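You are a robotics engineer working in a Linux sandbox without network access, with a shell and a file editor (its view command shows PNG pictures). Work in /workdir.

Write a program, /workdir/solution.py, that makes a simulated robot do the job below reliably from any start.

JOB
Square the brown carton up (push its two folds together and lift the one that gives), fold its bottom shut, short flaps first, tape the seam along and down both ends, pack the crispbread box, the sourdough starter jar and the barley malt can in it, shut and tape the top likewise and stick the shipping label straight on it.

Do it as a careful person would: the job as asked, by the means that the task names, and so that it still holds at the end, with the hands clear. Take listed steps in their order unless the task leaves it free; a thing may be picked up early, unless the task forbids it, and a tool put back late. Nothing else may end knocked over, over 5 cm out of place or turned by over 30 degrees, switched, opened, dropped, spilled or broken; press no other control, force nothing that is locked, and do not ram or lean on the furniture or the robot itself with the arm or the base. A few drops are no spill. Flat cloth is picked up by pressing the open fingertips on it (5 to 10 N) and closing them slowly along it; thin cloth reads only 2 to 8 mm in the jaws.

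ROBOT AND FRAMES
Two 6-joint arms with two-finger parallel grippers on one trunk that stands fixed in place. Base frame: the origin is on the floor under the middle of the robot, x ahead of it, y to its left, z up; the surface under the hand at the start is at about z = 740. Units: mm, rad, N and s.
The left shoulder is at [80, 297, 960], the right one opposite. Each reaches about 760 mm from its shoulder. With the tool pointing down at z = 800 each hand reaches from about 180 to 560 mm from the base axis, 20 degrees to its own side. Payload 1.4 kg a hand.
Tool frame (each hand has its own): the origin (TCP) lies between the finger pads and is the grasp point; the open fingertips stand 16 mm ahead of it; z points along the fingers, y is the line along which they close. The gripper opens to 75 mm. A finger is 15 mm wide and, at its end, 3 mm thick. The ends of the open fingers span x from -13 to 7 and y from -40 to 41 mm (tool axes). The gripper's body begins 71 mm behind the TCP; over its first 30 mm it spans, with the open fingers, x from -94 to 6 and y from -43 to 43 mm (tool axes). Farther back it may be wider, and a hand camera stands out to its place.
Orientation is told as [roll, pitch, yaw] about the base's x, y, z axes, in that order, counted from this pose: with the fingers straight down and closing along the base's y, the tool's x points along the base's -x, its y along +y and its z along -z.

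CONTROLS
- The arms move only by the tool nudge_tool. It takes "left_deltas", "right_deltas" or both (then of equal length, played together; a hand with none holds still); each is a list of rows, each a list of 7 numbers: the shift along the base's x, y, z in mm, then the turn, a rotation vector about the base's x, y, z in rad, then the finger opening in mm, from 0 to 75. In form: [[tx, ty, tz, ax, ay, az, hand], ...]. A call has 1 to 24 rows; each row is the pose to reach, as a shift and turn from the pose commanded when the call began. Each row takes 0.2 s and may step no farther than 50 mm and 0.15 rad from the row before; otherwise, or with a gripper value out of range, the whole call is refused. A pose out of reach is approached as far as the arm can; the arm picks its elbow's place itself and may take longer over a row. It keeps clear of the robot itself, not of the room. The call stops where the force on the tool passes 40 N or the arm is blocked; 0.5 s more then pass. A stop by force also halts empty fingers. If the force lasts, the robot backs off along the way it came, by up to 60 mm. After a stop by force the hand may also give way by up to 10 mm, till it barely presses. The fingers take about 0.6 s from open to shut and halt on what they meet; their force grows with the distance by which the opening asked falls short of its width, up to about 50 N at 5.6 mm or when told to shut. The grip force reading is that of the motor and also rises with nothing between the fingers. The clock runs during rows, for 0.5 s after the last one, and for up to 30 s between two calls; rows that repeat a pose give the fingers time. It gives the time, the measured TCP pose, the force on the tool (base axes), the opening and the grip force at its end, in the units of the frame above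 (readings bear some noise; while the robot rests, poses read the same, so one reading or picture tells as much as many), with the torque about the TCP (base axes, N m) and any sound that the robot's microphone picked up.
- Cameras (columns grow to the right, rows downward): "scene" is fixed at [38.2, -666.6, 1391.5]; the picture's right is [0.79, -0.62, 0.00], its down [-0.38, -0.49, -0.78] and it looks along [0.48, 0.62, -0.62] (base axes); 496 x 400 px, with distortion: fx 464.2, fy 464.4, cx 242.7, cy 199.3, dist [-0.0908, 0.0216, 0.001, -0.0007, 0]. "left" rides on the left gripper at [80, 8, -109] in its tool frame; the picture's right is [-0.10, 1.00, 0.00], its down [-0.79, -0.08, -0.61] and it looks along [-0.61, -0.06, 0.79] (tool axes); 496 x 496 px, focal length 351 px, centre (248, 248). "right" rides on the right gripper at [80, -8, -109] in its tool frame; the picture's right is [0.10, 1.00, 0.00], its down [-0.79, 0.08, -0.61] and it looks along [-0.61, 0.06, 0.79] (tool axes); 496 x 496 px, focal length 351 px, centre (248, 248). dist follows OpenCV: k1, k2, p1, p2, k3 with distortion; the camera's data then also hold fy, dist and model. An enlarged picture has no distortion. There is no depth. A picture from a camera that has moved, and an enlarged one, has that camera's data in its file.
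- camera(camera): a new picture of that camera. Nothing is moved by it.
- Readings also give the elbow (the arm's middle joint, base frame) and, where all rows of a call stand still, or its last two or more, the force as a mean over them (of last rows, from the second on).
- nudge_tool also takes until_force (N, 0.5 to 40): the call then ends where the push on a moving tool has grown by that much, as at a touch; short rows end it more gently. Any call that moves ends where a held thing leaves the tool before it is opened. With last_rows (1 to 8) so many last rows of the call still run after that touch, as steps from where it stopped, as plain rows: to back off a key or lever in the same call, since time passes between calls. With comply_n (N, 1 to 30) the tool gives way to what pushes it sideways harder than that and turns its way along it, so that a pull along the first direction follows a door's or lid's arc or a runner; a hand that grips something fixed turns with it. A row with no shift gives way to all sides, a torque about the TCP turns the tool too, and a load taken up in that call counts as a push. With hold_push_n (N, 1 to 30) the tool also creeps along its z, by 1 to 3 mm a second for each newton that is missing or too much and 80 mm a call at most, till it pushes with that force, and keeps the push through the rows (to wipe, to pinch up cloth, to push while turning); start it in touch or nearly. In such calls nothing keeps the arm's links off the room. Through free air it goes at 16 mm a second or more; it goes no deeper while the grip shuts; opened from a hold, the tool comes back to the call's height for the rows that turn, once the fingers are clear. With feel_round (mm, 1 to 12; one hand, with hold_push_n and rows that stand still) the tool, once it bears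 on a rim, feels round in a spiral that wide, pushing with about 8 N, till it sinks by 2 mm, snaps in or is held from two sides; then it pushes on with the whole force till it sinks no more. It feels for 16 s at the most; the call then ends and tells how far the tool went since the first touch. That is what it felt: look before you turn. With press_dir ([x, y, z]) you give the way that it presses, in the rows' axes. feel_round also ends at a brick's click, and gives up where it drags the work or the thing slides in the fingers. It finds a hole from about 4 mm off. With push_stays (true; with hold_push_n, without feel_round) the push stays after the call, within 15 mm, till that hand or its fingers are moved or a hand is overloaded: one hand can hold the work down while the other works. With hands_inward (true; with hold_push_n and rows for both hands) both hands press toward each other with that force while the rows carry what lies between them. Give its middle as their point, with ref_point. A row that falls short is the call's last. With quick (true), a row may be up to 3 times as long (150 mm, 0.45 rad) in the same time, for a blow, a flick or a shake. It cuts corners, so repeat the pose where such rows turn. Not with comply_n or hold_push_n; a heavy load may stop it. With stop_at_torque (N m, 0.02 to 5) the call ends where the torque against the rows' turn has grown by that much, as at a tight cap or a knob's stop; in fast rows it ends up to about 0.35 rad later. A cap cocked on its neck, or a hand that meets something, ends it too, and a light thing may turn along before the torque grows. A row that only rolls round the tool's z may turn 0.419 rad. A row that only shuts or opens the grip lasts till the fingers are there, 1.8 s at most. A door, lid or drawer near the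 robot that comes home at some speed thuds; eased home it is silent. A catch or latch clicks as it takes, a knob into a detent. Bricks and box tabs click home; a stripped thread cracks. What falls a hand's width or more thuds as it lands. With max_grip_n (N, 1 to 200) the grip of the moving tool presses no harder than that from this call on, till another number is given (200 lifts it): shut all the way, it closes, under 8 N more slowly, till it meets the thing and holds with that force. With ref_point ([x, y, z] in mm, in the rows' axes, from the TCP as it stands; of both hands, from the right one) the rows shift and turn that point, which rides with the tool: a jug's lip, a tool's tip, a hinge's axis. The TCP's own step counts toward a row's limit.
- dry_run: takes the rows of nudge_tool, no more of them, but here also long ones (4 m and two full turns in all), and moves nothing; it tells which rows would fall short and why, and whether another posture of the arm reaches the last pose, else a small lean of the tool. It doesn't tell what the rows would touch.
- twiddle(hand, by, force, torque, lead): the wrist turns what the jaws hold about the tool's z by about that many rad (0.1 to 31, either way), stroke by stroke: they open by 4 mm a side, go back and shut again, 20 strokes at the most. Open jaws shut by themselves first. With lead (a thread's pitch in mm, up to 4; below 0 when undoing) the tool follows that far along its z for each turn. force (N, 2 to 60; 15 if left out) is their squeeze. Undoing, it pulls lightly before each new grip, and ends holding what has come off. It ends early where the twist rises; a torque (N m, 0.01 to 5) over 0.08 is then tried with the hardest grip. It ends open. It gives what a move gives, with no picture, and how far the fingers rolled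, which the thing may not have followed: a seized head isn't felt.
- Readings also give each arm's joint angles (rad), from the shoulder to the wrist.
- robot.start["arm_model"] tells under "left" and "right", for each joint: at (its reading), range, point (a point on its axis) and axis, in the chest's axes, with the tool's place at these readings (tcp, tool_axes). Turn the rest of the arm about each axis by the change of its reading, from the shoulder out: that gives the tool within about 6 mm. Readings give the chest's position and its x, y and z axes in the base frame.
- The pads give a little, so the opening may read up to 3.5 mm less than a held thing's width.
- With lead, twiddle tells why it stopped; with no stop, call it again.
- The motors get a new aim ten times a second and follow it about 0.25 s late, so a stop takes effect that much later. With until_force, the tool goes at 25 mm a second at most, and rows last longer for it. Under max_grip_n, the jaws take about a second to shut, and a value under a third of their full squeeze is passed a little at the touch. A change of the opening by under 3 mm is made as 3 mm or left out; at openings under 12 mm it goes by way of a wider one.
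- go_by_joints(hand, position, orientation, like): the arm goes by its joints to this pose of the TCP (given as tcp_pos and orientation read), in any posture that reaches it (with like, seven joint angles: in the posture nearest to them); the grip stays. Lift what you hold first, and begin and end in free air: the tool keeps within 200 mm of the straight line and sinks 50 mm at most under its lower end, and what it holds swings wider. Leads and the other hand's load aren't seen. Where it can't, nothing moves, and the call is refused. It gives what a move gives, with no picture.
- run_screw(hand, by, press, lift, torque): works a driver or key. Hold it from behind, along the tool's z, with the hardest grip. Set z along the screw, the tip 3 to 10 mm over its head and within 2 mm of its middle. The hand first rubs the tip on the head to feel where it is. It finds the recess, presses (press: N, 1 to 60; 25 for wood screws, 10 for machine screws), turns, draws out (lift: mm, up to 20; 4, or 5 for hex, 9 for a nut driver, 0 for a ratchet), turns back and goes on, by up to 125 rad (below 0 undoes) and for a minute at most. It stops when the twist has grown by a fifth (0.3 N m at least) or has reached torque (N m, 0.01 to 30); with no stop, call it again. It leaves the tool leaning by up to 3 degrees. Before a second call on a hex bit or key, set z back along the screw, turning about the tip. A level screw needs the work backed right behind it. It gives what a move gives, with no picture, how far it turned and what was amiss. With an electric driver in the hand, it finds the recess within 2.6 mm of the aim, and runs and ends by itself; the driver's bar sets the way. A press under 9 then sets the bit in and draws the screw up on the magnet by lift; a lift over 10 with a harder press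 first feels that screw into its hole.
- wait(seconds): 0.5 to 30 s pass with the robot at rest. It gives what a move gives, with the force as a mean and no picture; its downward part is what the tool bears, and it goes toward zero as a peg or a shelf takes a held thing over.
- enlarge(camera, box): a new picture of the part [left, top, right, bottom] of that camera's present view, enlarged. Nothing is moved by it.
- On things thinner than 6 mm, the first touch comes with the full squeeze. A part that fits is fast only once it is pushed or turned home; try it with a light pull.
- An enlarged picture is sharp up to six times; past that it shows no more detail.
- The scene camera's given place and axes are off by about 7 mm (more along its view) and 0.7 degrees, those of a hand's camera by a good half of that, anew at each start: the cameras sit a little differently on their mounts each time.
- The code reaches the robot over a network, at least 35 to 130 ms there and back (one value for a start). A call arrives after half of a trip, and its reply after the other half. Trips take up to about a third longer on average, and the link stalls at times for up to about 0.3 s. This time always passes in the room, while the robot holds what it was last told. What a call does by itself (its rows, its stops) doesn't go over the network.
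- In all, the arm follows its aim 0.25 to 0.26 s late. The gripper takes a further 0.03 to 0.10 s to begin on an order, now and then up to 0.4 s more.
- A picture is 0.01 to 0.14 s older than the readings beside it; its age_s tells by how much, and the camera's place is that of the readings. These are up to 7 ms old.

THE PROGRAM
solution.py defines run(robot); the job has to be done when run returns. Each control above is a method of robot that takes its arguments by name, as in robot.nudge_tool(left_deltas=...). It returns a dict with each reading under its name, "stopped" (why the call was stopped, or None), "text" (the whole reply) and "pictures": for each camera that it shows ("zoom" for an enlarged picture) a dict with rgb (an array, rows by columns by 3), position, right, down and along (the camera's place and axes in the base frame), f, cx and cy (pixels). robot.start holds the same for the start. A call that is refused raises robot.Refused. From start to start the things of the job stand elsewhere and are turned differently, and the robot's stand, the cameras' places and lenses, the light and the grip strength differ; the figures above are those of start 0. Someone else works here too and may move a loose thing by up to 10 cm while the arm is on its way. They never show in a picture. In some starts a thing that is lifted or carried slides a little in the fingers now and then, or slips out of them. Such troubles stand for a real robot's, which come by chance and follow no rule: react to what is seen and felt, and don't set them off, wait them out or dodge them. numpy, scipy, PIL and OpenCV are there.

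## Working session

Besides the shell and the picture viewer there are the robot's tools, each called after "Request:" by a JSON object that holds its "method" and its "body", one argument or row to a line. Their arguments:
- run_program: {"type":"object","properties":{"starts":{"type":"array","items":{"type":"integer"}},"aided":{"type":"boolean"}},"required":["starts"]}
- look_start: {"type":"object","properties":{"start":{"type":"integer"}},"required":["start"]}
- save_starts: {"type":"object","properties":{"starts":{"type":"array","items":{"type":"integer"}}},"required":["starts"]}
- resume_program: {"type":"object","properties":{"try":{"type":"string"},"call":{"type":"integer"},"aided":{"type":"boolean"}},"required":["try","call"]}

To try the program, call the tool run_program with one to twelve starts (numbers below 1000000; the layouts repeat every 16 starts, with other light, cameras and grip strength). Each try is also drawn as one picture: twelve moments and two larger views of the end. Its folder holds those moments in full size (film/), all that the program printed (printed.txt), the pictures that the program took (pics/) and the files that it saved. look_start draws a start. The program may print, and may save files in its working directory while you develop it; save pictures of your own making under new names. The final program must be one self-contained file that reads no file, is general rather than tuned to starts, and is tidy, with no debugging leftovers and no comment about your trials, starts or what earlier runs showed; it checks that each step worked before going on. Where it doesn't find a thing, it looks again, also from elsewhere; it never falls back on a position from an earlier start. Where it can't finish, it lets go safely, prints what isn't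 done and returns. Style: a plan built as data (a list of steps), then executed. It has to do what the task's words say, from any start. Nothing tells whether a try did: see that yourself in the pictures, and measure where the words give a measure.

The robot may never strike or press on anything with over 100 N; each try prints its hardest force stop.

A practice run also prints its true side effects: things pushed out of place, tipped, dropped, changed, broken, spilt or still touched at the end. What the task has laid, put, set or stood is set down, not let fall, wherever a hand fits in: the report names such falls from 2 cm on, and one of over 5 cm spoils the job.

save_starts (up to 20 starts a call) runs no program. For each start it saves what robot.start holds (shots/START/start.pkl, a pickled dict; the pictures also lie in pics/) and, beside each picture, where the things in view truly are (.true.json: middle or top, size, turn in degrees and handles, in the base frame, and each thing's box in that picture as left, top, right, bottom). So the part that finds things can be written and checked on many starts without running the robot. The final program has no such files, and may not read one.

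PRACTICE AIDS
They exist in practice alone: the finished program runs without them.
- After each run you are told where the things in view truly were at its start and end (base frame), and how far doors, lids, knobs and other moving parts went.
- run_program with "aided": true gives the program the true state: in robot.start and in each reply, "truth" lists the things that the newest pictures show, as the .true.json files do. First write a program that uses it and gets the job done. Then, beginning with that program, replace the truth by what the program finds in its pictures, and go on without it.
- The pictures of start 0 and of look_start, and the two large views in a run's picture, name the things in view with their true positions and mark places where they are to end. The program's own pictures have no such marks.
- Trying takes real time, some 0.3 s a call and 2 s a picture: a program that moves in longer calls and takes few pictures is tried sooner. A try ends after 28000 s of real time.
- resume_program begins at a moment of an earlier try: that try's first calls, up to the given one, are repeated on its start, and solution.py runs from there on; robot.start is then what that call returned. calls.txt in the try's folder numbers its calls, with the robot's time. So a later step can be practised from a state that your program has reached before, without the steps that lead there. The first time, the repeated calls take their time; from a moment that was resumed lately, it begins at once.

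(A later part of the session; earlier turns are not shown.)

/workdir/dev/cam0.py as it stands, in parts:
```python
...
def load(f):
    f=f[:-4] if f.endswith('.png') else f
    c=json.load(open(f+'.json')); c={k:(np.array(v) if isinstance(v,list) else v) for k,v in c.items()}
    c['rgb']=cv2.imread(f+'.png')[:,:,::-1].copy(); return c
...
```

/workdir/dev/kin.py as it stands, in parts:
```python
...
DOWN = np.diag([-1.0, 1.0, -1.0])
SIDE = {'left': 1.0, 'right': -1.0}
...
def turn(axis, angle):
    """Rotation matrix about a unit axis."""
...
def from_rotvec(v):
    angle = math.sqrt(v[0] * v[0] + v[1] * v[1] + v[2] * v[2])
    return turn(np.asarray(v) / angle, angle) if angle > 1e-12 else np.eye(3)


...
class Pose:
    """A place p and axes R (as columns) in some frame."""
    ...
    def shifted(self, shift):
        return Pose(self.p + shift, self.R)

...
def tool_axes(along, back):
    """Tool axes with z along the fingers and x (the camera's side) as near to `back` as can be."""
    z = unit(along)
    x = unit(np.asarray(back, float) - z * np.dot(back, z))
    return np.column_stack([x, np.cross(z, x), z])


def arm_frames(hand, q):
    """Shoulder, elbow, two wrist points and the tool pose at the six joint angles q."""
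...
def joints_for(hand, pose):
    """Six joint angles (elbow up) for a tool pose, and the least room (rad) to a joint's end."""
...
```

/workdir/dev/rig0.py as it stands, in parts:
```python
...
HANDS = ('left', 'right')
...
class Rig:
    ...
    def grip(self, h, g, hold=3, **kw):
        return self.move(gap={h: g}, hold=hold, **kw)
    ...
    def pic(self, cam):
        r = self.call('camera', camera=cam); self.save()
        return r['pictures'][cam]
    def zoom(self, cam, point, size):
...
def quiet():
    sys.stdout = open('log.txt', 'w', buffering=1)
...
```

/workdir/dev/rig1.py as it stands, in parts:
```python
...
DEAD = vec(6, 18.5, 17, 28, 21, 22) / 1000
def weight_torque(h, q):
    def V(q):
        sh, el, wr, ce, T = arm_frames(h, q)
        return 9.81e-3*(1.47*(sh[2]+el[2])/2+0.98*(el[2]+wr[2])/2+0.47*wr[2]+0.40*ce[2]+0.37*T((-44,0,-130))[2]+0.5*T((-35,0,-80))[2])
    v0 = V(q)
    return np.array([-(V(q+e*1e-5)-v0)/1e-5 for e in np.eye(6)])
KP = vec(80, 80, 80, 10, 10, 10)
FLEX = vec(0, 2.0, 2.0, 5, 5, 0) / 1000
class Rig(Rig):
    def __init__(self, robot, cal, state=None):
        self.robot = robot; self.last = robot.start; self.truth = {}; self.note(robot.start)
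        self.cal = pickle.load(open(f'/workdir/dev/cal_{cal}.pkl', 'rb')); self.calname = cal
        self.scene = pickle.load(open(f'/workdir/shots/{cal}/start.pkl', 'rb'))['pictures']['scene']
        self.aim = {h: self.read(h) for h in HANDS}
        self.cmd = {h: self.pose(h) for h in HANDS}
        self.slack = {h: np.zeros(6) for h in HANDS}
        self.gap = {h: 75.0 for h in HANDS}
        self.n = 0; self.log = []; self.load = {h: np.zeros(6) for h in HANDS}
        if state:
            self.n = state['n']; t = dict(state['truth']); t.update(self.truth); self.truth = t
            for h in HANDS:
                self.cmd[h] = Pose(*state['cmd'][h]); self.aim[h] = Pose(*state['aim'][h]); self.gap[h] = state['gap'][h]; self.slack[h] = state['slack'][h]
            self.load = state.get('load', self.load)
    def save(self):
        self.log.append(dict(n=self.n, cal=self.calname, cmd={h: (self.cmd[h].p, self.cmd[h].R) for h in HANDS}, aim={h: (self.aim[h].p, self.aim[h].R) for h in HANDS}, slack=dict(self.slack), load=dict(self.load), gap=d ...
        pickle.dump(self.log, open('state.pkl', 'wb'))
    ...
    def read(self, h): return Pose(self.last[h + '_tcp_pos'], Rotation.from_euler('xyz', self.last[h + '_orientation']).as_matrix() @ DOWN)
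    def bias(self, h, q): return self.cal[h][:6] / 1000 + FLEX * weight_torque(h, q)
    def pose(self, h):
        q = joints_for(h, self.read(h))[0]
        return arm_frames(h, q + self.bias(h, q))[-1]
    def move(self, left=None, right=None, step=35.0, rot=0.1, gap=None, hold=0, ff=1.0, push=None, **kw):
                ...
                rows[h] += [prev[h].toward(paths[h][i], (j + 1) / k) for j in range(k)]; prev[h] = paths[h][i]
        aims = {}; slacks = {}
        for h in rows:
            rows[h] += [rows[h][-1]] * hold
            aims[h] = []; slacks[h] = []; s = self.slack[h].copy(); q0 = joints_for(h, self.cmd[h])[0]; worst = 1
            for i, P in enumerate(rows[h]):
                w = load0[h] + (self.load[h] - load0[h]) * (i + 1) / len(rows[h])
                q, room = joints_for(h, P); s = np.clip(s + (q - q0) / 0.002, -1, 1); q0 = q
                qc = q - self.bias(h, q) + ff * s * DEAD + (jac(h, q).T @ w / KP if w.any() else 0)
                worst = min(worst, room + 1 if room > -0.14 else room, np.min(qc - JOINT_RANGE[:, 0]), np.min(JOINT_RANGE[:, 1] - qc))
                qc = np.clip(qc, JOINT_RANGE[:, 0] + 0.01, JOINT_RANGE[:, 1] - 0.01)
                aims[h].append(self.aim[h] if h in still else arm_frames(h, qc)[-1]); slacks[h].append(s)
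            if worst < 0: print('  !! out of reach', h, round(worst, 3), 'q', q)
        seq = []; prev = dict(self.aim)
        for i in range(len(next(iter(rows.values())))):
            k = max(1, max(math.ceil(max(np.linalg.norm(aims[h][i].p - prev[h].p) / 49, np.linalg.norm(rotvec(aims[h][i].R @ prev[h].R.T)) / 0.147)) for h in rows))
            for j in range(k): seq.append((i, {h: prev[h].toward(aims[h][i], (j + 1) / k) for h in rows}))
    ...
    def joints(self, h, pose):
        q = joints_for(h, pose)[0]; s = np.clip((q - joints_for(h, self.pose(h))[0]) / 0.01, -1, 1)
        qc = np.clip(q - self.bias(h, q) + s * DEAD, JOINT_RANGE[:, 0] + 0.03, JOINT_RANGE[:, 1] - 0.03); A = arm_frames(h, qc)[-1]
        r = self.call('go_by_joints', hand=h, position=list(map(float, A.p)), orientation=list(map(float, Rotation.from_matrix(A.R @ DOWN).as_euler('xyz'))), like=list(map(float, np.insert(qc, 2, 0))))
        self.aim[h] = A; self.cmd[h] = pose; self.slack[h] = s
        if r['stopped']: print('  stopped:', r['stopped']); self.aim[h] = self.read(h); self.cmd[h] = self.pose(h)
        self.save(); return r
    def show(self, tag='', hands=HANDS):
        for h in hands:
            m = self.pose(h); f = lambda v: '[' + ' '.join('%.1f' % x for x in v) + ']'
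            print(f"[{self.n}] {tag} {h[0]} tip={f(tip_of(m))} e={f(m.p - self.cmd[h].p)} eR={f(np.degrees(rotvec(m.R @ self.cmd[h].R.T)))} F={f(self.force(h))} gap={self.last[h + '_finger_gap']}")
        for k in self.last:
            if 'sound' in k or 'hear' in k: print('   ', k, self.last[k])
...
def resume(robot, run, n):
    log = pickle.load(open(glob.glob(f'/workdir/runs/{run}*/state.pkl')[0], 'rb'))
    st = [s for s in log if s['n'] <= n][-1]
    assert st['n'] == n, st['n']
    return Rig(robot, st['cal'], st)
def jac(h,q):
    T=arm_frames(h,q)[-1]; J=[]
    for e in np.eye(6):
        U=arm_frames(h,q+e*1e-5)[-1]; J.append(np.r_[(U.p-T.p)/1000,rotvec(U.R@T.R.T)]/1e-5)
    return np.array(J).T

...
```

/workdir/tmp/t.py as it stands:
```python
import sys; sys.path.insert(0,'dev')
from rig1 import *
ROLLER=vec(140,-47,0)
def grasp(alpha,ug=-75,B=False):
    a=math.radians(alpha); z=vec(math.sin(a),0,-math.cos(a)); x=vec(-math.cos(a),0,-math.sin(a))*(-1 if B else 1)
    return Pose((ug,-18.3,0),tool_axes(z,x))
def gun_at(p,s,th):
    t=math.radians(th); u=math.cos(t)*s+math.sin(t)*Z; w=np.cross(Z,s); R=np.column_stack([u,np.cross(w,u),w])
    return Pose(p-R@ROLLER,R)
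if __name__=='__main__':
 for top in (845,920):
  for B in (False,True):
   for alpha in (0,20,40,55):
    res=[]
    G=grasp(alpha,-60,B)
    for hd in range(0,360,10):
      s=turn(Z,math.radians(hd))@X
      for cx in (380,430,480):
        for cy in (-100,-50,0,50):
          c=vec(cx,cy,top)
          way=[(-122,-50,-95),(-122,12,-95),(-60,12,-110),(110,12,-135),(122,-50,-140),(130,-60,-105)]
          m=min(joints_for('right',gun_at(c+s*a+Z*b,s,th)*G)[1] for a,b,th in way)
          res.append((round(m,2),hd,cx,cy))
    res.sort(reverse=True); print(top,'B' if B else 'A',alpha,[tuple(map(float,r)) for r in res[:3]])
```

View /workdir/tmp/a.png

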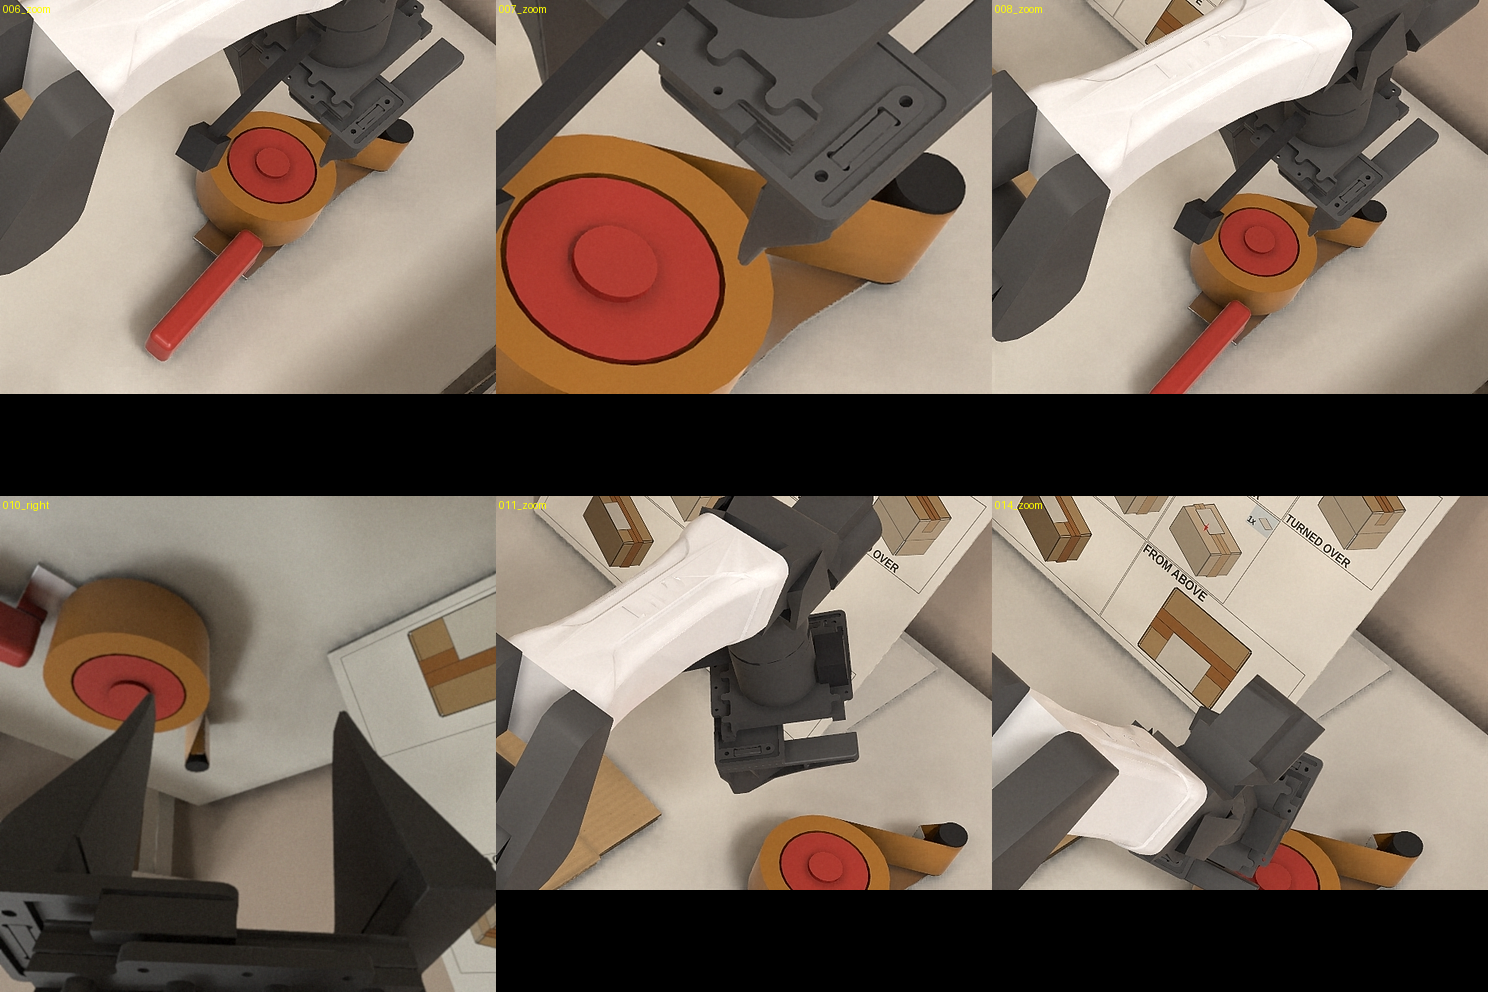

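View /workdir/tmp/b.png

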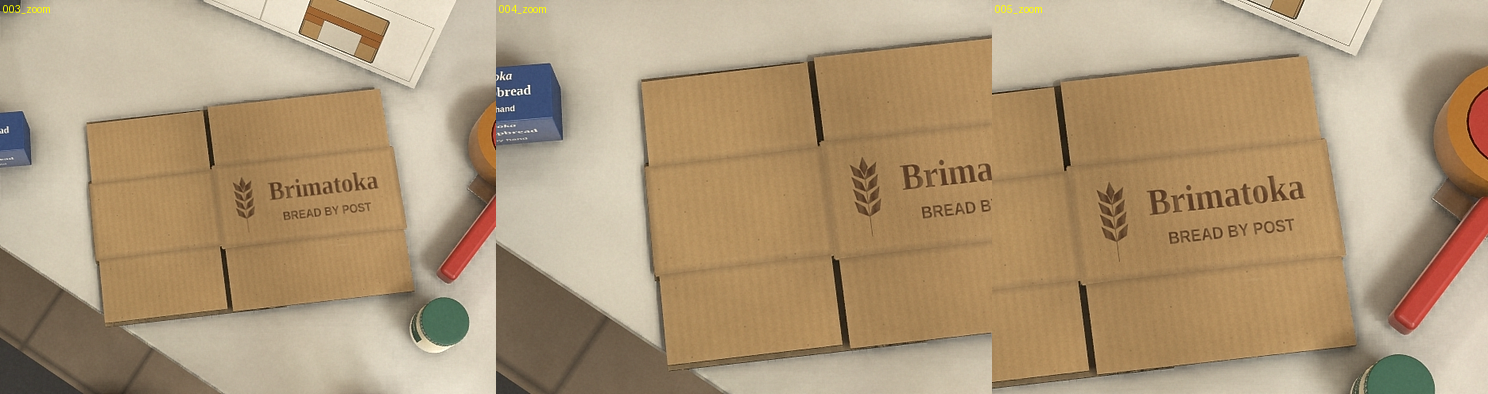

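```bash
cd /workdir; cat > tmp/t2.py <<'E'
import sys; sys.path.insert(0,'tmp'); sys.path.insert(0,'dev')
from t import *
for top in (755,845,920):
 for alpha in (-20,0,20,40,55):
  G=grasp(alpha,-60,False)
  for ths in ((-55,-70),(-70,-100),(-95,-140)):
    res=[]
    for hd in range(0,360,15):
      s=turn(Z,math.radians(hd))@X
      for cx in ((445,) if top==755 else (330,400,470,540)):
        for cy in ((0,) if top==755 else (-200,-100,0,100)):
          c=vec(cx,cy,top)
          way=[(-122,-50*(top>800),ths[0]),(-122,12,ths[0]),(110,12,ths[1]),(122,-50*(top>800),ths[1])]
          m=min(joints_for('right',gun_at(c+s*a+Z*b,s,th)*G)[1] for a,b,th in way)
          res.append((round(float(m),2),hd,cx,cy))
    res.sort(reverse=True); print(top,alpha,ths,res[:3])
E
python3 tmp/t2.py
```

```text
755 -20 (-55, -70) [(-0.63, 165, 445, 0), (-0.63, 150, 445, 0), (-0.71, 180, 445, 0)]
755 -20 (-70, -100) [(-0.76, 120, 445, 0), (-0.76, 105, 445, 0), (-0.88, 135, 445, 0)]
755 -20 (-95, -140) [(-0.8, 165, 445, 0), (-0.81, 150, 445, 0), (-0.81, 90, 445, 0)]
755 0 (-55, -70) [(-0.73, 180, 445, 0), (-0.73, 165, 445, 0), (-0.73, 150, 445, 0)]
755 0 (-70, -100) [(-0.91, 195, 445, 0), (-0.91, 180, 445, 0), (-0.91, 165, 445, 0)]
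755 0 (-95, -140) [(-1.0, 195, 445, 0), (-1.0, 180, 445, 0), (-1.0, 165, 445, 0)]
755 20 (-55, -70) [(0.11, 60, 445, 0), (-0.18, 45, 445, 0), (-0.26, 75, 445, 0)]
755 20 (-70, -100) [(-0.39, 75, 445, 0), (-0.64, 90, 445, 0), (-0.66, 60, 445, 0)]
755 20 (-95, -140) [(-0.31, 180, 445, 0), (-0.44, 165, 445, 0), (-0.48, 195, 445, 0)]
755 40 (-55, -70) [(0.46, 45, 445, 0), (0.06, 60, 445, 0), (-0.28, 75, 445, 0)]
755 40 (-70, -100) [(-0.32, 75, 445, 0), (-0.57, 165, 445, 0), (-0.66, 90, 445, 0)]
755 40 (-95, -140) [(-0.13, 180, 445, 0), (-0.39, 165, 445, 0), (-0.56, 195, 445, 0)]
755 55 (-55, -70) [(0.34, 45, 445, 0), (0.1, 60, 445, 0), (0.09, 30, 445, 0)]
755 55 (-70, -100) [(-0.57, 75, 445, 0), (-0.73, 90, 445, 0), (-0.83, 120, 445, 0)]
755 55 (-95, -140) [(-0.29, 180, 445, 0), (-0.65, 195, 445, 0), (-0.66, 165, 445, 0)]
845 -20 (-55, -70) [(-0.45, 180, 400, 100), (-0.48, 165, 470, 0), (-0.48, 150, 540, -100)]
845 -20 (-70, -100) [(-0.47, 315, 330, -100), (-0.66, 300, 400, -200), (-0.7, 300, 330, -100)]
845 -20 (-95, -140) [(-0.42, 165, 540, 100), (-0.49, 195, 400, -200), (-0.5, 165, 540, 0)]
845 0 (-55, -70) [(-0.29, 45, 470, -100), (-0.41, 15, 470, -200), (-0.42, 45, 330, 0)]
845 0 (-70, -100) [(-0.3, 300, 330, -200), (-0.34, 30, 400, -200), (-0.46, 180, 330, -200)]
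845 0 (-95, -140) [(-0.26, 180, 540, -100), (-0.29, 195, 470, 0), (-0.33, 180, 400, -200)]
845 20 (-55, -70) [(0.27, 30, 540, -200), (0.27, 30, 470, -200), (0.26, 75, 330, 100)]
845 20 (-70, -100) [(0.07, 45, 400, -200), (0.05, 60, 400, -100), (-0.05, 75, 330, 0)]
845 20 (-95, -140) [(-0.15, 180, 400, 0), (-0.15, 165, 470, -100), (-0.18, 195, 330, 100)]
845 40 (-55, -70) [(0.24, 30, 540, -200), (0.23, 45, 540, -100), (0.22, 30, 470, -200)]
845 40 (-70, -100) [(-0.15, 45, 400, -200), (-0.19, 60, 400, -100), (-0.23, 165, 330, -200)]
845 40 (-95, -140) [(-0.16, 195, 330, 0), (-0.21, 195, 330, 100), (-0.22, 180, 400, -200)]
845 55 (-55, -70) [(0.27, 30, 540, -200), (0.24, 75, 330, 100), (0.22, 45, 400, 0)]
845 55 (-70, -100) [(-0.17, 60, 330, -100), (-0.18, 45, 400, -200), (-0.32, 15, 330, -200)]
845 55 (-95, -140) [(-0.14, 150, 330, -200), (-0.14, 135, 330, -200), (-0.21, 165, 330, -200)]
920 -20 (-55, -70) [(-0.39, 150, 540, -200), (-0.42, 315, 330, -100), (-0.43, 195, 330, 100)]
920 -20 (-70, -100) [(-0.41, 315, 330, -100), (-0.6, 195, 400, 100), (-0.61, 300, 400, -200)]
920 -20 (-95, -140) [(-0.38, 165, 540, 100), (-0.47, 165, 540, 0), (-0.5, 300, 330, -100)]
920 0 (-55, -70) [(-0.47, 60, 540, 100), (-0.56, 330, 330, -100), (-0.61, 60, 400, 0)]
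920 0 (-70, -100) [(-0.39, 300, 330, -200), (-0.61, 285, 330, -200), (-0.71, 45, 330, -100)]
920 0 (-95, -140) [(-0.28, 195, 470, 0), (-0.34, 180, 540, -100), (-0.43, 285, 330, -200)]
920 20 (-55, -70) [(0.28, 75, 330, 100), (0.26, 45, 470, -100), (0.25, 60, 400, 0)]
920 20 (-70, -100) [(-0.16, 60, 400, -100), (-0.22, 45, 470, -200), (-0.23, 165, 330, -200)]
920 20 (-95, -140) [(0.05, 180, 400, -100), (0.0, 195, 330, 0), (-0.15, 180, 400, 0)]
920 40 (-55, -70) [(0.29, 45, 470, -100), (0.28, 60, 400, 0), (0.24, 75, 330, 100)]
920 40 (-70, -100) [(-0.33, 45, 400, -200), (-0.47, 60, 330, -100), (-0.5, 60, 400, -100)]
920 40 (-95, -140) [(-0.31, 195, 330, 0), (-0.32, 120, 330, -200), (-0.33, 180, 400, -100)]
920 55 (-55, -70) [(0.21, 60, 400, 0), (0.21, 45, 470, -100), (0.21, 30, 470, -200)]
920 55 (-70, -100) [(-0.43, 105, 330, -200), (-0.43, 90, 330, -200), (-0.53, 120, 330, -100)]
920 55 (-95, -140) [(-0.2, 135, 330, -200), (-0.24, 150, 330, -200), (-0.32, 120, 330, -200)]
```

```bash
cd /workdir; cat >> dev/rig1.py <<'E'

ROLLER=vec(140,-47,0)
def grasp(alpha,ug=-75,B=False,w=0):
    a=math.radians(alpha); z=vec(math.sin(a),0,-math.cos(a)); x=vec(-math.cos(a),0,-math.sin(a))*(-1 if B else 1)
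    return Pose((ug,-18.3,w),tool_axes(z,x))
def gun_at(p,s,th):
    t=math.radians(th); u=math.cos(t)*s+math.sin(t)*Z; w=np.cross(Z,s); R=np.column_stack([u,np.cross(w,u),w])
    return Pose(p-R@ROLLER,R)
def heading(d): return turn(Z,math.radians(d))@X
def tr(g,*keys):
    for k in g.truth:
        if any(x in k for x in keys): print('   ',k,{a:b for a,b in g.truth[k].items() if a not in('name','box')},'' if k in g.seen else '(old)')
E
cat > solution.py <<'E'
import sys; sys.path.insert(0,'/workdir/dev')
from rig1 import *
def run(robot):
    quiet(); g=Rig(robot,4); t0=time.time()
    gun=Pose((589,-336,769),turn(Z,math.radians(10)))
    G=grasp(40,-62,w=-2); P=gun*G
    g.move(right=[P.shifted(Z*120-P.R[:,2]*30)],gap={'right':60}); g.show()
    g.move(right=[P.shifted(-P.R[:,2]*50)]); g.pic('right'); tr(g,'tape')
    g.move(right=P,step=15); g.show(); g.zoom('scene',P.p,300)
    g.grip('right',0,hold=5); g.show(); tr(g,'tape')
    g.move(right=P.shifted(Z*60),step=10,hold=3); g.show(); tr(g,'tape'); print(g.last['text'])
    g.zoom('scene',P.p+vec(60,0,50),400); tr(g,'tape')
    g.move(right=P.shifted(Z*200)); g.show()
    s=heading(45); c=vec(445,-40,765)
    g.joints('right',gun_at(c-s*80+Z*60,s,-62)*G); g.show()
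    g.zoom('scene',c+Z*80,500); g.pic('right'); tr(g,'tape')
    print(time.time()-t0)
E
```

```text
(no output)
```

Request:
{"method": "run_program", "body": {
  "starts": [4],
  "aided": true
}}

```text
start 4: the program ran to its end; ended at 14 s after 12 calls; force stops 0; side effects: pk gun is still touched; picture: runs/014_start4/film.png
truly, at the start (base frame, mm): crispbread box middle [374.0, 374.0, 773.0], turned -178.0 degrees; brown carton inside top [400.0, 75.0, 818.0], turned -90.0 degrees; sourdough starter jar middle [333.0, -216.0, 776.0], turned -179.0 degrees; barley malt can middle [304.0, -420.0, 775.0], turned 76.0 degrees; shipping label middle [520.0, 345.0, 815.0], turned -90.0 degrees; brown carton back bottom flap middle [356.0, -75.0, 751.0], turned to 0.0 degrees (shut 90.0, open 0.0); brown carton front bottom flap middle [356.0, 75.0, 742.0], turned to 0.0 degrees (shut 90.0, open 0.0); brown carton back wall middle [445.0, -75.0, 751.0], turned to 178.0 degrees (shut 90.0, open 0.0); brown carton left bottom flap middle [360.0, 110.0, 748.0], turned to 0.0 degrees (shut 90.0, open 0.0); brown carton left wall middle [445.0, 110.0, 748.0], turned to 2.0 degrees (shut 90.0, open 0.0); brown carton back top flap middle [534.0, -75.0, 751.0], turned to 0.0 degrees (shut 90.0, open 0.0); brown carton left top flap middle [530.0, 110.0, 748.0], turned to 0.0 degrees (shut 90.0, open 0.0); brown carton front top flap middle [534.0, 75.0, 742.0], turned to 0.0 degrees (shut 90.0, open 0.0); label feeder middle [546.0, 345.0, 777.0], turned -90.0 degrees; bakery door lever middle [139.0, 586.0, 1021.0], turned to -0.0 degrees (shut 0.0, open 40.0)
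truly, at the end (base frame, mm): crispbread box middle [374.0, 374.0, 773.0], turned -178.0 degrees; brown carton inside top [400.0, 75.0, 818.0], turned -90.0 degrees; sourdough starter jar middle [333.0, -216.0, 776.0], turned -179.0 degrees; barley malt can middle [304.0, -420.0, 775.0], turned 76.0 degrees; shipping label middle [520.0, 345.0, 815.0], turned -90.0 degrees; red tape gun middle [295.0, -172.0, 903.0], turned 53.0 degrees; brown carton back bottom flap middle [356.0, -75.0, 751.0], turned to 0.0 degrees (shut 90.0, open 0.0); brown carton right wall middle [445.0, -110.0, 744.0], turned to 2.0 degrees (shut 90.0, open 0.0); brown carton back wall middle [445.0, -75.0, 751.0], turned to 178.0 degrees (shut 90.0, open 0.0); brown carton left bottom flap middle [360.0, 110.0, 748.0], turned to -0.0 degrees (shut 90.0, open 0.0); brown carton front bottom flap middle [356.0, 75.0, 742.0], turned to 0.0 degrees (shut 90.0, open 0.0); brown carton left wall middle [445.0, 110.0, 748.0], turned to 2.0 degrees (shut 90.0, open 0.0); brown carton right top flap middle [530.0, -110.0, 744.0], turned to 0.0 degrees (shut 90.0, open 0.0); brown carton back top flap middle [534.0, -75.0, 751.0], turned to 0.0 degrees (shut 90.0, open 0.0); brown carton left top flap middle [530.0, 110.0, 748.0], turned to -0.0 degrees (shut 90.0, open 0.0); brown carton front top flap middle [534.0, 75.0, 742.0], turned to 0.0 degrees (shut 90.0, open 0.0)
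truly, parts that move: brown carton back bottom flap turns from 90 (shut) to 0 (open) degrees: 0 at the start, 0 to 0 on the way, 0 at the end; brown carton front bottom flap turns from 90 (shut) to 0 (open) degrees: 0 at the start, 0 to 0 on the way, 0 at the end; brown carton back wall turns from 90 (shut) to 0 (open) degrees: 178 at the start, 178 to 178 on the way, 178 at the end; brown carton left bottom flap turns from 90 (shut) to 0 (open) degrees: 0 at the start, 0 to 0 on the way, -0 at the end; brown carton left wall turns from 90 (shut) to 0 (open) degrees: 2 at the start, 2 to 2 on the way, 2 at the end; brown carton back top flap turns from 90 (shut) to 0 (open) degrees: 0 at the start, 0 to 0 on the way, 0 at the end; brown carton left top flap turns from 90 (shut) to 0 (open) degrees: 0 at the start, 0 to 0 on the way, -0 at the end; brown carton front top flap turns from 90 (shut) to 0 (open) degrees: 0 at the start, 0 to 0 on the way, 0 at the end
```

```bash
cd /workdir; dev/l; dev/mont.py last c=3
```

```text
/workdir/runs/014_start4
[1]  l tip=[288.6 174.3 1016.5] e=[0.2 0.1 -0.0] eR=[-0.1 -0.1 -0.0] F=[0.6 0.4 0.1] gap=75.0
[1]  r tip=[520.7 -370.2 896.2] e=[-3.8 -3.9 -3.3] eR=[-0.7 0.6 -0.8] F=[-5.3 2.3 -0.2] gap=60.0
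    red tape gun {'centre': [589.0, -336.0, 769.0], 'size': [307.0, 125.0, 58.0], 'yaw': 10.0, 'tilt': 0, 'foot_top_z': [740.0, 798.0], 'handles': [[500.0, -369.0, 769.0]]} 
[4]  l tip=[288.6 174.3 1016.5] e=[0.2 0.1 -0.0] eR=[-0.1 -0.1 -0.0] F=[-0.7 -0.1 0.0] gap=75.0
[4]  r tip=[542.3 -364.2 757.5] e=[-1.2 -1.6 0.8] eR=[0.2 -0.0 -0.4] F=[-5.3 1.2 2.3] gap=60.0
[6]  l tip=[288.6 174.3 1016.5] e=[0.2 0.1 -0.0] eR=[-0.1 -0.1 -0.0] F=[0.5 0.6 -0.9] gap=75.0
[6]  r tip=[544.3 -362.3 758.6] e=[0.8 0.4 1.8] eR=[0.3 -0.2 -0.5] F=[-5.8 1.2 2.0] gap=21.9
    red tape gun {'centre': [592.0, -343.0, 769.0], 'size': [307.0, 125.0, 58.0], 'yaw': 10.0, 'tilt': 0, 'foot_top_z': [740.0, 798.0], 'handles': [[502.0, -376.0, 769.0]]} 
[7]  l tip=[288.6 174.3 1016.5] e=[0.2 0.1 -0.0] eR=[-0.1 -0.1 -0.0] F=[0.2 0.9 -0.2] gap=75.0
[7]  r tip=[516.3 -360.2 785.1] e=[-25.9 2.5 -30.2] eR=[0.5 6.8 -1.2] F=[-0.2 -1.1 -7.3] gap=21.9
    red tape gun {'centre': [564.0, -342.0, 788.0], 'size': [307.0, 125.0, 58.0], 'yaw': 9.0, 'tilt': 7, 'foot_top_z': [739.0, 837.0], 'handles': [[475.0, -374.0, 799.0]]} 
clock: 10.7
left_tcp_pos: [290.0, 173.4, 1029.6]
left_orientation: [0.003, -0.023, -0.009]
left_wrist_force: [0.2, 0.9, -0.2]
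left_mean force: [0.38, 0.22, 0.01]
left_torque: [0.0, 0.02, -0.03]
left_finger_gap: 75.0
left_gripper_force: 0.0
left_joint angles: [0.44, 0.113, 0.0, 1.504, 1.504, 1.583, 0.433]
left_elbow: [105.1, 278.8, 1222.0]
right_tcp_pos: [499.1, -366.8, 791.2]
right_orientation: [0.049, -0.525, 0.096]
right_wrist_force: [-0.2, -1.1, -7.3]
right_mean force: [-0.35, 0.06, -7.17]
right_torque: [-0.1, 0.16, 0.03]
right_finger_gap: 21.9
right_gripper_force: 52.0
right_joint angles: [-0.199, 0.6, 0.0, 1.874, 0.173, 1.377, -0.258]
right_elbow: [226.0, -333.0, 1178.0]
right joints allow a turn about the tool's z of: [2.269, -1.745]
chest position: [0.1, -0.0, 960.0]
chest axes: [[1.0, 0.0, -0.0001], [0.0, 1.0, 0.0], [0.0001, 0.0, 1.0]]
    red tape gun {'centre': [564.0, -342.0, 788.0], 'size': [307.0, 125.0, 58.0], 'yaw': 9.0, 'tilt': 7, 'foot_top_z': [739.0, 837.0], 'handles': [[475.0, -374.0, 799.0]]} 
[9]  l tip=[288.6 174.3 1016.5] e=[0.2 0.1 -0.0] eR=[-0.1 -0.1 -0.0] F=[-0.5 0.0 -0.1] gap=75.0
[9]  r tip=[526.7 -363.0 926.5] e=[-15.8 -0.2 -29.0] eR=[0.2 5.7 -1.3] F=[-0.8 -0.9 -6.0] gap=21.9
[10]  l tip=[288.6 174.2 1016.5] e=[0.2 0.0 -0.0] eR=[-0.1 -0.1 -0.0] F=[0.2 0.5 -0.3] gap=75.0
[10]  r tip=[305.6 -189.8 957.7] e=[-9.4 -3.7 -19.9] eR=[-1.0 6.5 0.8] F=[1.1 3.5 -3.6] gap=21.9
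    red tape gun {'centre': [295.0, -172.0, 903.0], 'size': [307.0, 125.0, 58.0], 'yaw': 54.0, 'tilt': 86, 'foot_top_z': [736.0, 1070.0], 'handles': [[285.0, -190.0, 995.0]]} 
24.311970710754395
/workdir/runs/014_start4 5 (1488, 992)
```

View /workdir/tmp/a.png

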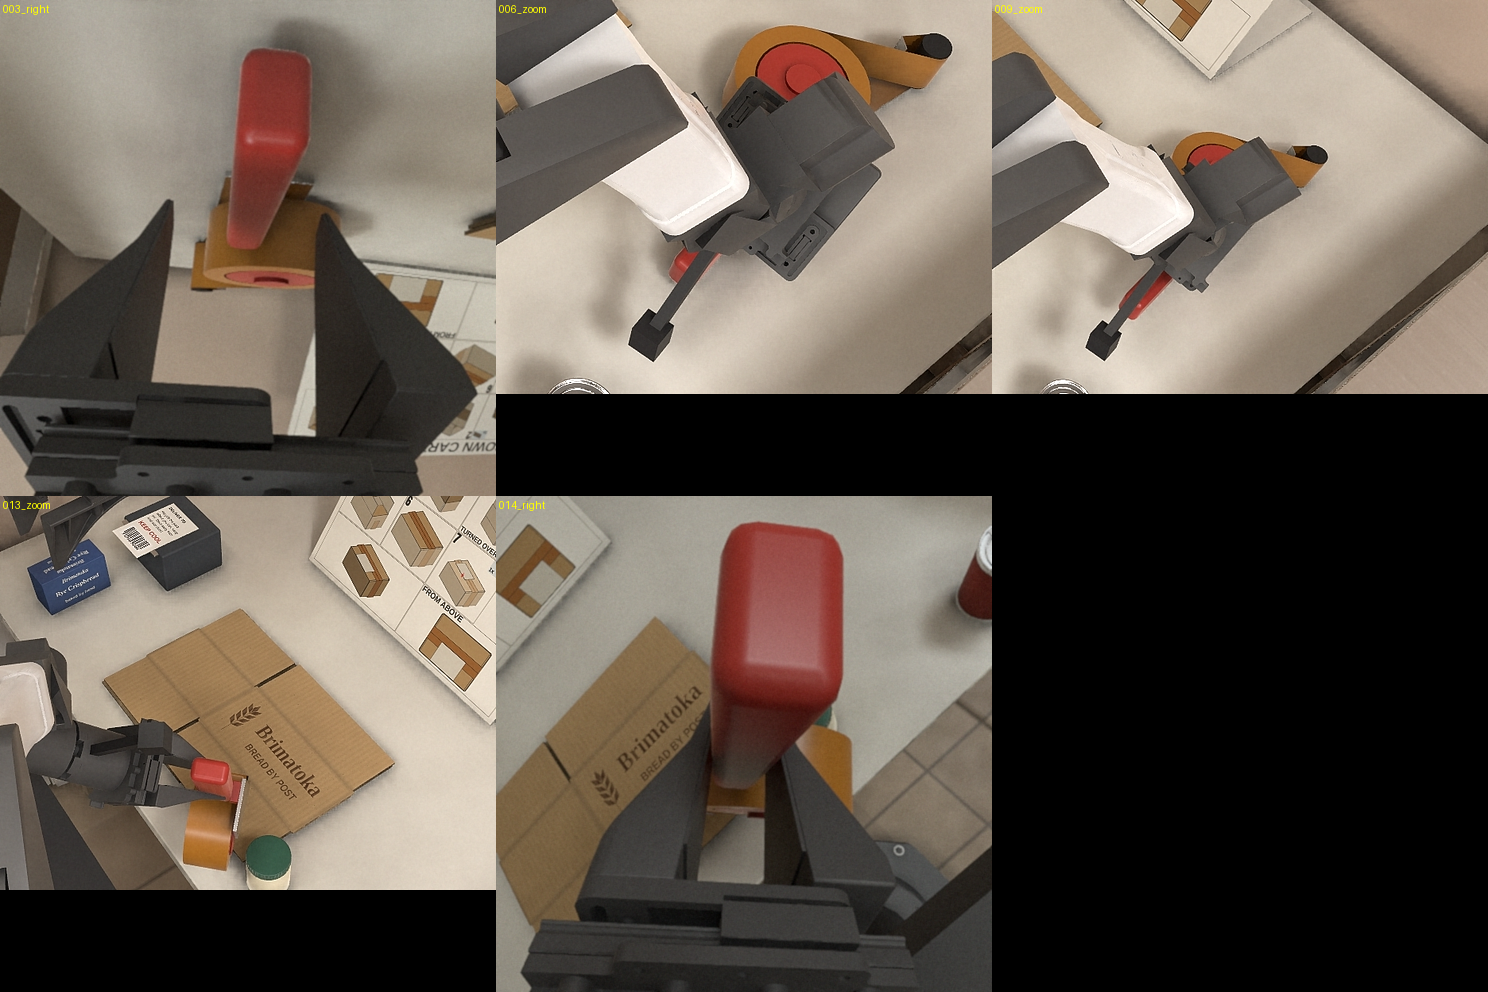

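```bash
cd /workdir; python3 - <<'E'
s=open('dev/rig1.py').read()
s=s.replace("self.n = 0; self.log = []; self.load","self.carry = {h: (0.0, np.zeros(3)) for h in HANDS}; self.mem = {}\n        self.n = 0; self.log = []; self.load")
s=s.replace("self.load = state.get('load', self.load)","self.load = state.get('load', self.load); self.carry = state.get('carry', self.carry); self.mem = state.get('mem', {})")
s=s.replace("load=dict(self.load), gap","load=dict(self.load), carry=dict(self.carry), mem=dict(self.mem), gap")
s=s.replace("""    def bias(self, h, q): return self.cal[h][:6] / 1000 + FLEX * weight_torque(h, q)""",
"""    def held(self, h, q):
        W, c = self.carry[h]
        if not W: return np.zeros(6)
        return jac(h, q).T @ np.r_[W * Z, np.cross(arm_frames(h, q)[-1].R @ c, W * Z) / 1000]
    def bias(self, h, q): return self.cal[h][:6] / 1000 + FLEX * (weight_torque(h, q) - self.held(h, q))""")
s=s.replace("qc = q - self.bias(h, q) + ff * s * DEAD +","qc = q - self.bias(h, q) + self.held(h, q) / KP + ff * s * DEAD +")
s=s.replace("qc = np.clip(q - self.bias(h, q) + s * DEAD,","qc = np.clip(q - self.bias(h, q) + self.held(h, q) / KP + s * DEAD,")
open('dev/rig1.py','w').write(s)
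E
cat > solution.py <<'E'
import sys; sys.path.insert(0,'/workdir/dev')
from rig1 import *
def run(robot):
    quiet(); g=resume(robot,'014',10); t0=time.time()
    G=grasp(40,-62,w=-2)
    g.carry['right']=(4.4,G.inv()((20,0,0)))
    s=heading(45); c=vec(445,-10,764.5)
    def at(a,b,th=-62): return gun_at(c+s*a+Z*b,s,th)*G
    def sh(tag):
        g.show(tag,['right']); print('    roller',(g.pose('right')*G.inv())(ROLLER)); tr(g,'tape')
    g.move(right=at(-80,60)); sh('a')
    g.move(right=at(-80,20),step=10); sh('b'); g.zoom('scene',c-s*80,300)
    g.move(right=at(-80,0),step=5,push={'right':np.r_[-5*Z,np.cross((at(-80,0).R@G.inv()(ROLLER)),-5*Z)/1000]}); sh('c'); g.zoom('scene',c-s*80,300)
    g.move(right=at(-20,0),step=5); sh('d'); g.zoom('scene',c-s*40,300)
    g.move(right=at(60,0),step=5); sh('e'); g.zoom('scene',c,300)
    g.move(right=at(60,30),step=5,push={'right':np.zeros(6)}); sh('f'); g.zoom('scene',c,300)
    print(time.time()-t0)
E
```

```text
(no output)
```

Request:
{"method": "resume_program", "body": {
  "try": "014_start4",
  "call": 10,
  "aided": true
}}

```text
start 4: the program crashed; ended at 14 s after 0 calls; force stops 0; side effects: pk gun is still touched; picture: runs/015_start4/film.png
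truly, at the start (base frame, mm): crispbread box middle [374.0, 374.0, 773.0], turned -178.0 degrees; brown carton inside top [400.0, 75.0, 818.0], turned -90.0 degrees; sourdough starter jar middle [333.0, -216.0, 776.0], turned -179.0 degrees; barley malt can middle [304.0, -420.0, 775.0], turned 76.0 degrees; shipping label middle [520.0, 345.0, 815.0], turned -90.0 degrees; brown carton back bottom flap middle [356.0, -75.0, 751.0], turned to 0.0 degrees (shut 90.0, open 0.0); brown carton front bottom flap middle [356.0, 75.0, 742.0], turned to 0.0 degrees (shut 90.0, open 0.0); brown carton back wall middle [445.0, -75.0, 751.0], turned to 178.0 degrees (shut 90.0, open 0.0); brown carton left bottom flap middle [360.0, 110.0, 748.0], turned to 0.0 degrees (shut 90.0, open 0.0); brown carton left wall middle [445.0, 110.0, 748.0], turned to 2.0 degrees (shut 90.0, open 0.0); brown carton back top flap middle [534.0, -75.0, 751.0], turned to 0.0 degrees (shut 90.0, open 0.0); brown carton left top flap middle [530.0, 110.0, 748.0], turned to 0.0 degrees (shut 90.0, open 0.0); brown carton front top flap middle [534.0, 75.0, 742.0], turned to 0.0 degrees (shut 90.0, open 0.0); label feeder middle [546.0, 345.0, 777.0], turned -90.0 degrees; bakery door lever middle [139.0, 586.0, 1021.0], turned to -0.0 degrees (shut 0.0, open 40.0)
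truly, at the end (base frame, mm): crispbread box middle [374.0, 374.0, 773.0], turned -178.0 degrees; brown carton inside top [400.0, 75.0, 818.0], turned -90.0 degrees; sourdough starter jar middle [333.0, -216.0, 776.0], turned -179.0 degrees; barley malt can middle [304.0, -420.0, 775.0], turned 76.0 degrees; shipping label middle [520.0, 345.0, 815.0], turned -90.0 degrees; red tape gun middle [293.0, -171.0, 901.0], turned 55.0 degrees; brown carton back bottom flap middle [356.0, -75.0, 751.0], turned to 0.0 degrees (shut 90.0, open 0.0); brown carton back wall middle [445.0, -75.0, 751.0], turned to 178.0 degrees (shut 90.0, open 0.0); brown carton left bottom flap middle [360.0, 110.0, 748.0], turned to -0.0 degrees (shut 90.0, open 0.0); brown carton front bottom flap middle [356.0, 75.0, 742.0], turned to 0.0 degrees (shut 90.0, open 0.0); brown carton left wall middle [445.0, 110.0, 748.0], turned to 2.0 degrees (shut 90.0, open 0.0); brown carton back top flap middle [534.0, -75.0, 751.0], turned to 0.0 degrees (shut 90.0, open 0.0); brown carton left top flap middle [530.0, 110.0, 748.0], turned to -0.0 degrees (shut 90.0, open 0.0); brown carton front top flap middle [534.0, 75.0, 742.0], turned to 0.0 degrees (shut 90.0, open 0.0); label feeder middle [546.0, 345.0, 777.0], turned -90.0 degrees; bakery door lever middle [139.0, 586.0, 1021.0], turned to -0.0 degrees (shut 0.0, open 40.0)
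truly, parts that move: brown carton back bottom flap turns from 90 (shut) to 0 (open) degrees: 0 at the start, 0 to 0 on the way, 0 at the end; brown carton front bottom flap turns from 90 (shut) to 0 (open) degrees: 0 at the start, 0 to 0 on the way, 0 at the end; brown carton back wall turns from 90 (shut) to 0 (open) degrees: 178 at the start, 178 to 178 on the way, 178 at the end; brown carton left bottom flap turns from 90 (shut) to 0 (open) degrees: 0 at the start, 0 to 0 on the way, -0 at the end; brown carton left wall turns from 90 (shut) to 0 (open) degrees: 2 at the start, 2 to 2 on the way, 2 at the end; brown carton back top flap turns from 90 (shut) to 0 (open) degrees: 0 at the start, 0 to 0 on the way, 0 at the end; brown carton left top flap turns from 90 (shut) to 0 (open) degrees: 0 at the start, 0 to 0 on the way, -0 at the end; brown carton front top flap turns from 90 (shut) to 0 (open) degrees: 0 at the start, 0 to 0 on the way, 0 at the end
Traceback (most recent call last):
  File "solution.py", line 4, in run
    quiet(); g=resume(robot,'014',10); t0=time.time()
               ~~~~~~^^^^^^^^^^^^^^^^
  File "/workdir/dev/rig1.py", line 110, in resume
    return Rig(robot, st['cal'], st)
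  File "/workdir/dev/rig1.py", line 18, in __init__
    self.cmd = {h: self.pose(h) for h in HANDS}
                   ~~~~~~~~~^^^
  File "/workdir/dev/rig1.py", line 40, in pose
    return arm_frames(h, q + self.bias(h, q))[-1]
                             ~~~~~~~~~^^^^^^
  File "/workdir/dev/rig1.py", line 37, in bias
    def bias(self, h, q): return self.cal[h][:6] / 1000 + FLEX * (weight_torque(h, q) - self.held(h, q))
                                                                                        ~~~~~~~~~^^^^^^
  File "/workdir/dev/rig1.py", line 34, in held
    W, c = self.carry[h]
           ^^^^^^^^^^
AttributeError: 'Rig' object has no attribute 'carry'
```

```bash
cd /workdir; dev/l; dev/mont.py last c=3
```

```text
/workdir/runs/015_start4
                                                                                        ~~~~~~~~~^^^^^^
  File "/workdir/dev/rig1.py", line 34, in held
    W, c = self.carry[h]
           ^^^^^^^^^^
AttributeError: 'Rig' object has no attribute 'carry'Traceback (most recent call last):
  File "/workdir/dev/mont.py", line 20, in <module>
    w=int(max(i.width for i in ims)*scale); h=int(max(i.height for i in ims)*scale)
          ~~~^^^^^^^^^^^^^^^^^^^^^^
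ValueError: max() iterable argument is empty
```

View /workdir/tmp/a.png

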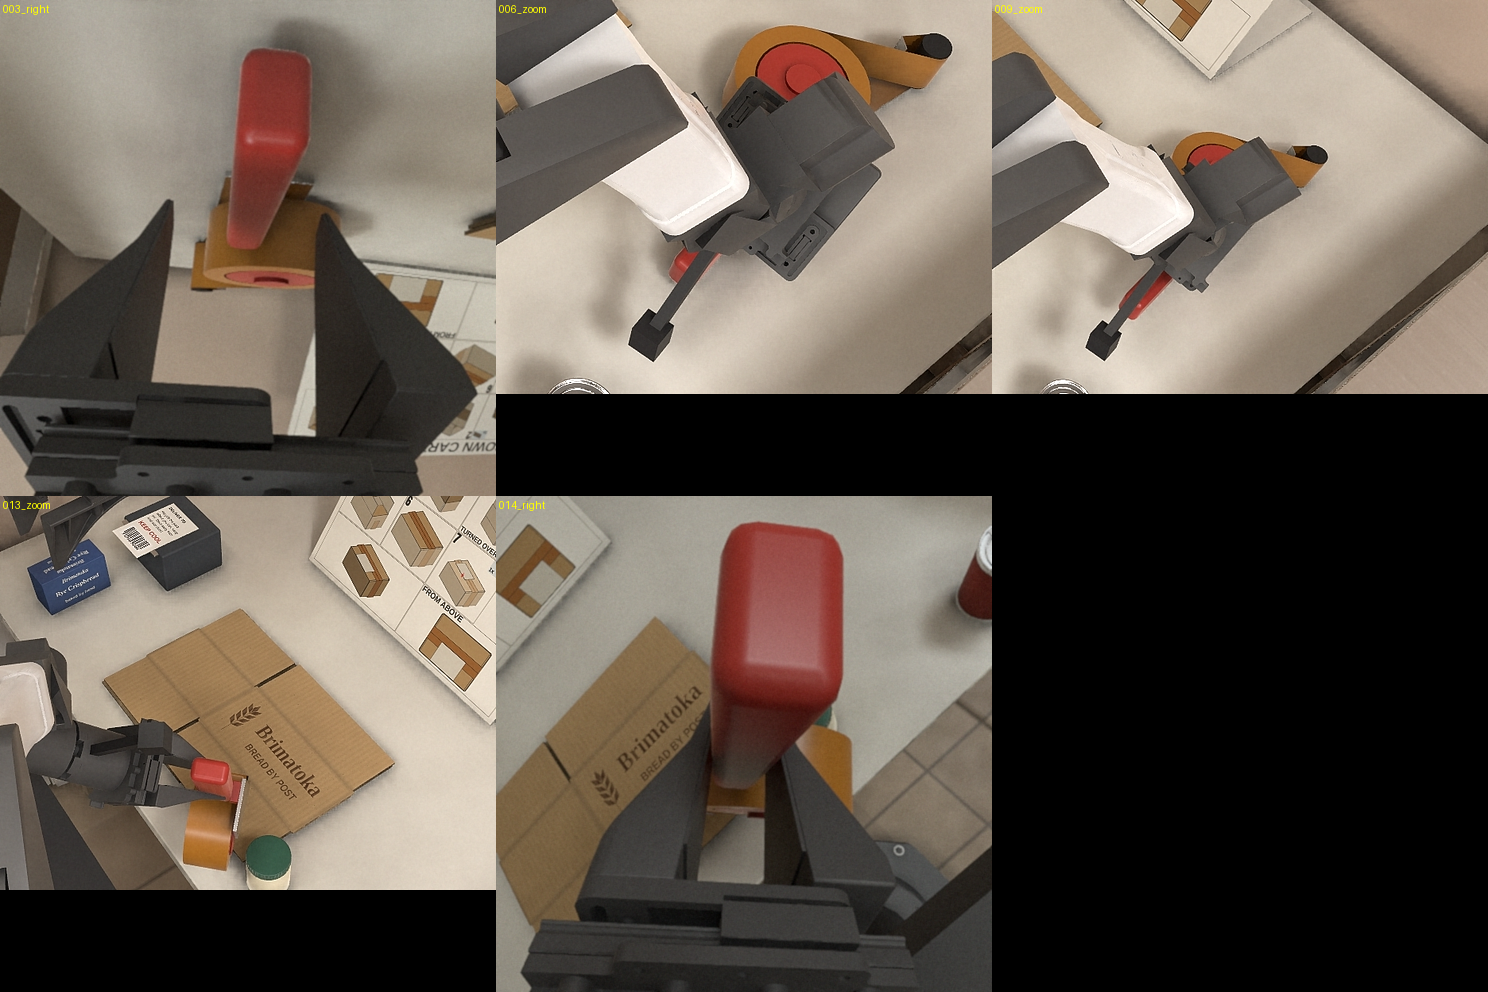

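```bash
cd /workdir; python3 - <<'E'
s=open('dev/rig1.py').read()
s=s.replace("        self.carry = {h: (0.0, np.zeros(3)) for h in HANDS}; self.mem = {}\n","")
s=s.replace("        self.aim = {h: self.read(h) for h in HANDS}\n","        self.carry = {h: (0.0, np.zeros(3)) for h in HANDS}; self.mem = {}\n        self.aim = {h: self.read(h) for h in HANDS}\n",1)
open('dev/rig1.py','w').write(s)
E
cat > dev/mock <<'E'
#!/usr/bin/env python3
"""dry-run solution.py against an ideal robot: catches exceptions and out-of-reach"""
import sys, os, runpy, pickle, glob, re
sys.path.insert(0,'/workdir/dev')
from kin import *
src=open('/workdir/solution.py').read()
m=re.search(r"resume\(robot, ?'(\w+)', ?(\d+)\)",src); k=re.search(r"Rig\(robot, ?(\d+)",src)
start=pickle.load(open(f"/workdir/shots/{k[1] if k else 4}/start.pkl",'rb'))
if m:
    log=pickle.load(open(glob.glob(f'/workdir/runs/{m[1]}*/state.pkl')[0],'rb')); start.update([s for s in log if s['n']==int(m[2])][-1]['last'])
class Robot:
    class Refused(Exception): pass
    def __init__(s):
        s.start=start; s.r=dict(start); s.r.pop('truth',None); s.t=0
        s.c={h:Pose(start[h+'_tcp_pos'],Rotation.from_euler('xyz',start[h+'_orientation']).as_matrix()@DOWN) for h in SIDE}
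    def out(s,**k):
        for h in SIDE:
            s.r[h+'_tcp_pos']=list(s.c[h].p); s.r[h+'_orientation']=list(Rotation.from_matrix(s.c[h].R@DOWN).as_euler('xyz')); s.r[h+'_joint angles']=list(np.insert(joints_for(h,s.c[h])[0],2,0))
        return {**s.r,'stopped':None,'text':'','pictures':{**start['pictures'],'zoom':start['pictures']['scene']}}
    def nudge_tool(s,**k):
        for h in SIDE:
            rows=k.get(h+'_deltas')
            if rows: assert len(rows)<=24; r=rows[-1]; s.c[h]=Pose(s.c[h].p+r[:3],from_rotvec(r[3:6])@s.c[h].R); s.r[h+'_finger_gap']=r[6]; n=len(rows)
        s.t+=0.2*n+0.6; return s.out()
    def go_by_joints(s,hand,position,orientation,like=None):
        s.c[hand]=Pose(position,Rotation.from_euler('xyz',orientation).as_matrix()@DOWN); s.t+=3; return s.out()
    def __getattr__(s,n): return lambda **k:s.out()
os.makedirs('/workdir/tmp/mock',exist_ok=True); os.chdir('/workdir/tmp/mock'); so=sys.stdout; r=Robot()
runpy.run_path('/workdir/solution.py')['run'](r); sys.stdout=so
print('mock ok, sim s',round(r.t)); print(''.join(l for l in open('log.txt') if '!!' in l or '-v' in sys.argv),end='')
E
chmod +x dev/mock; dev/mock
```

```text
mock ok, sim s 12
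```

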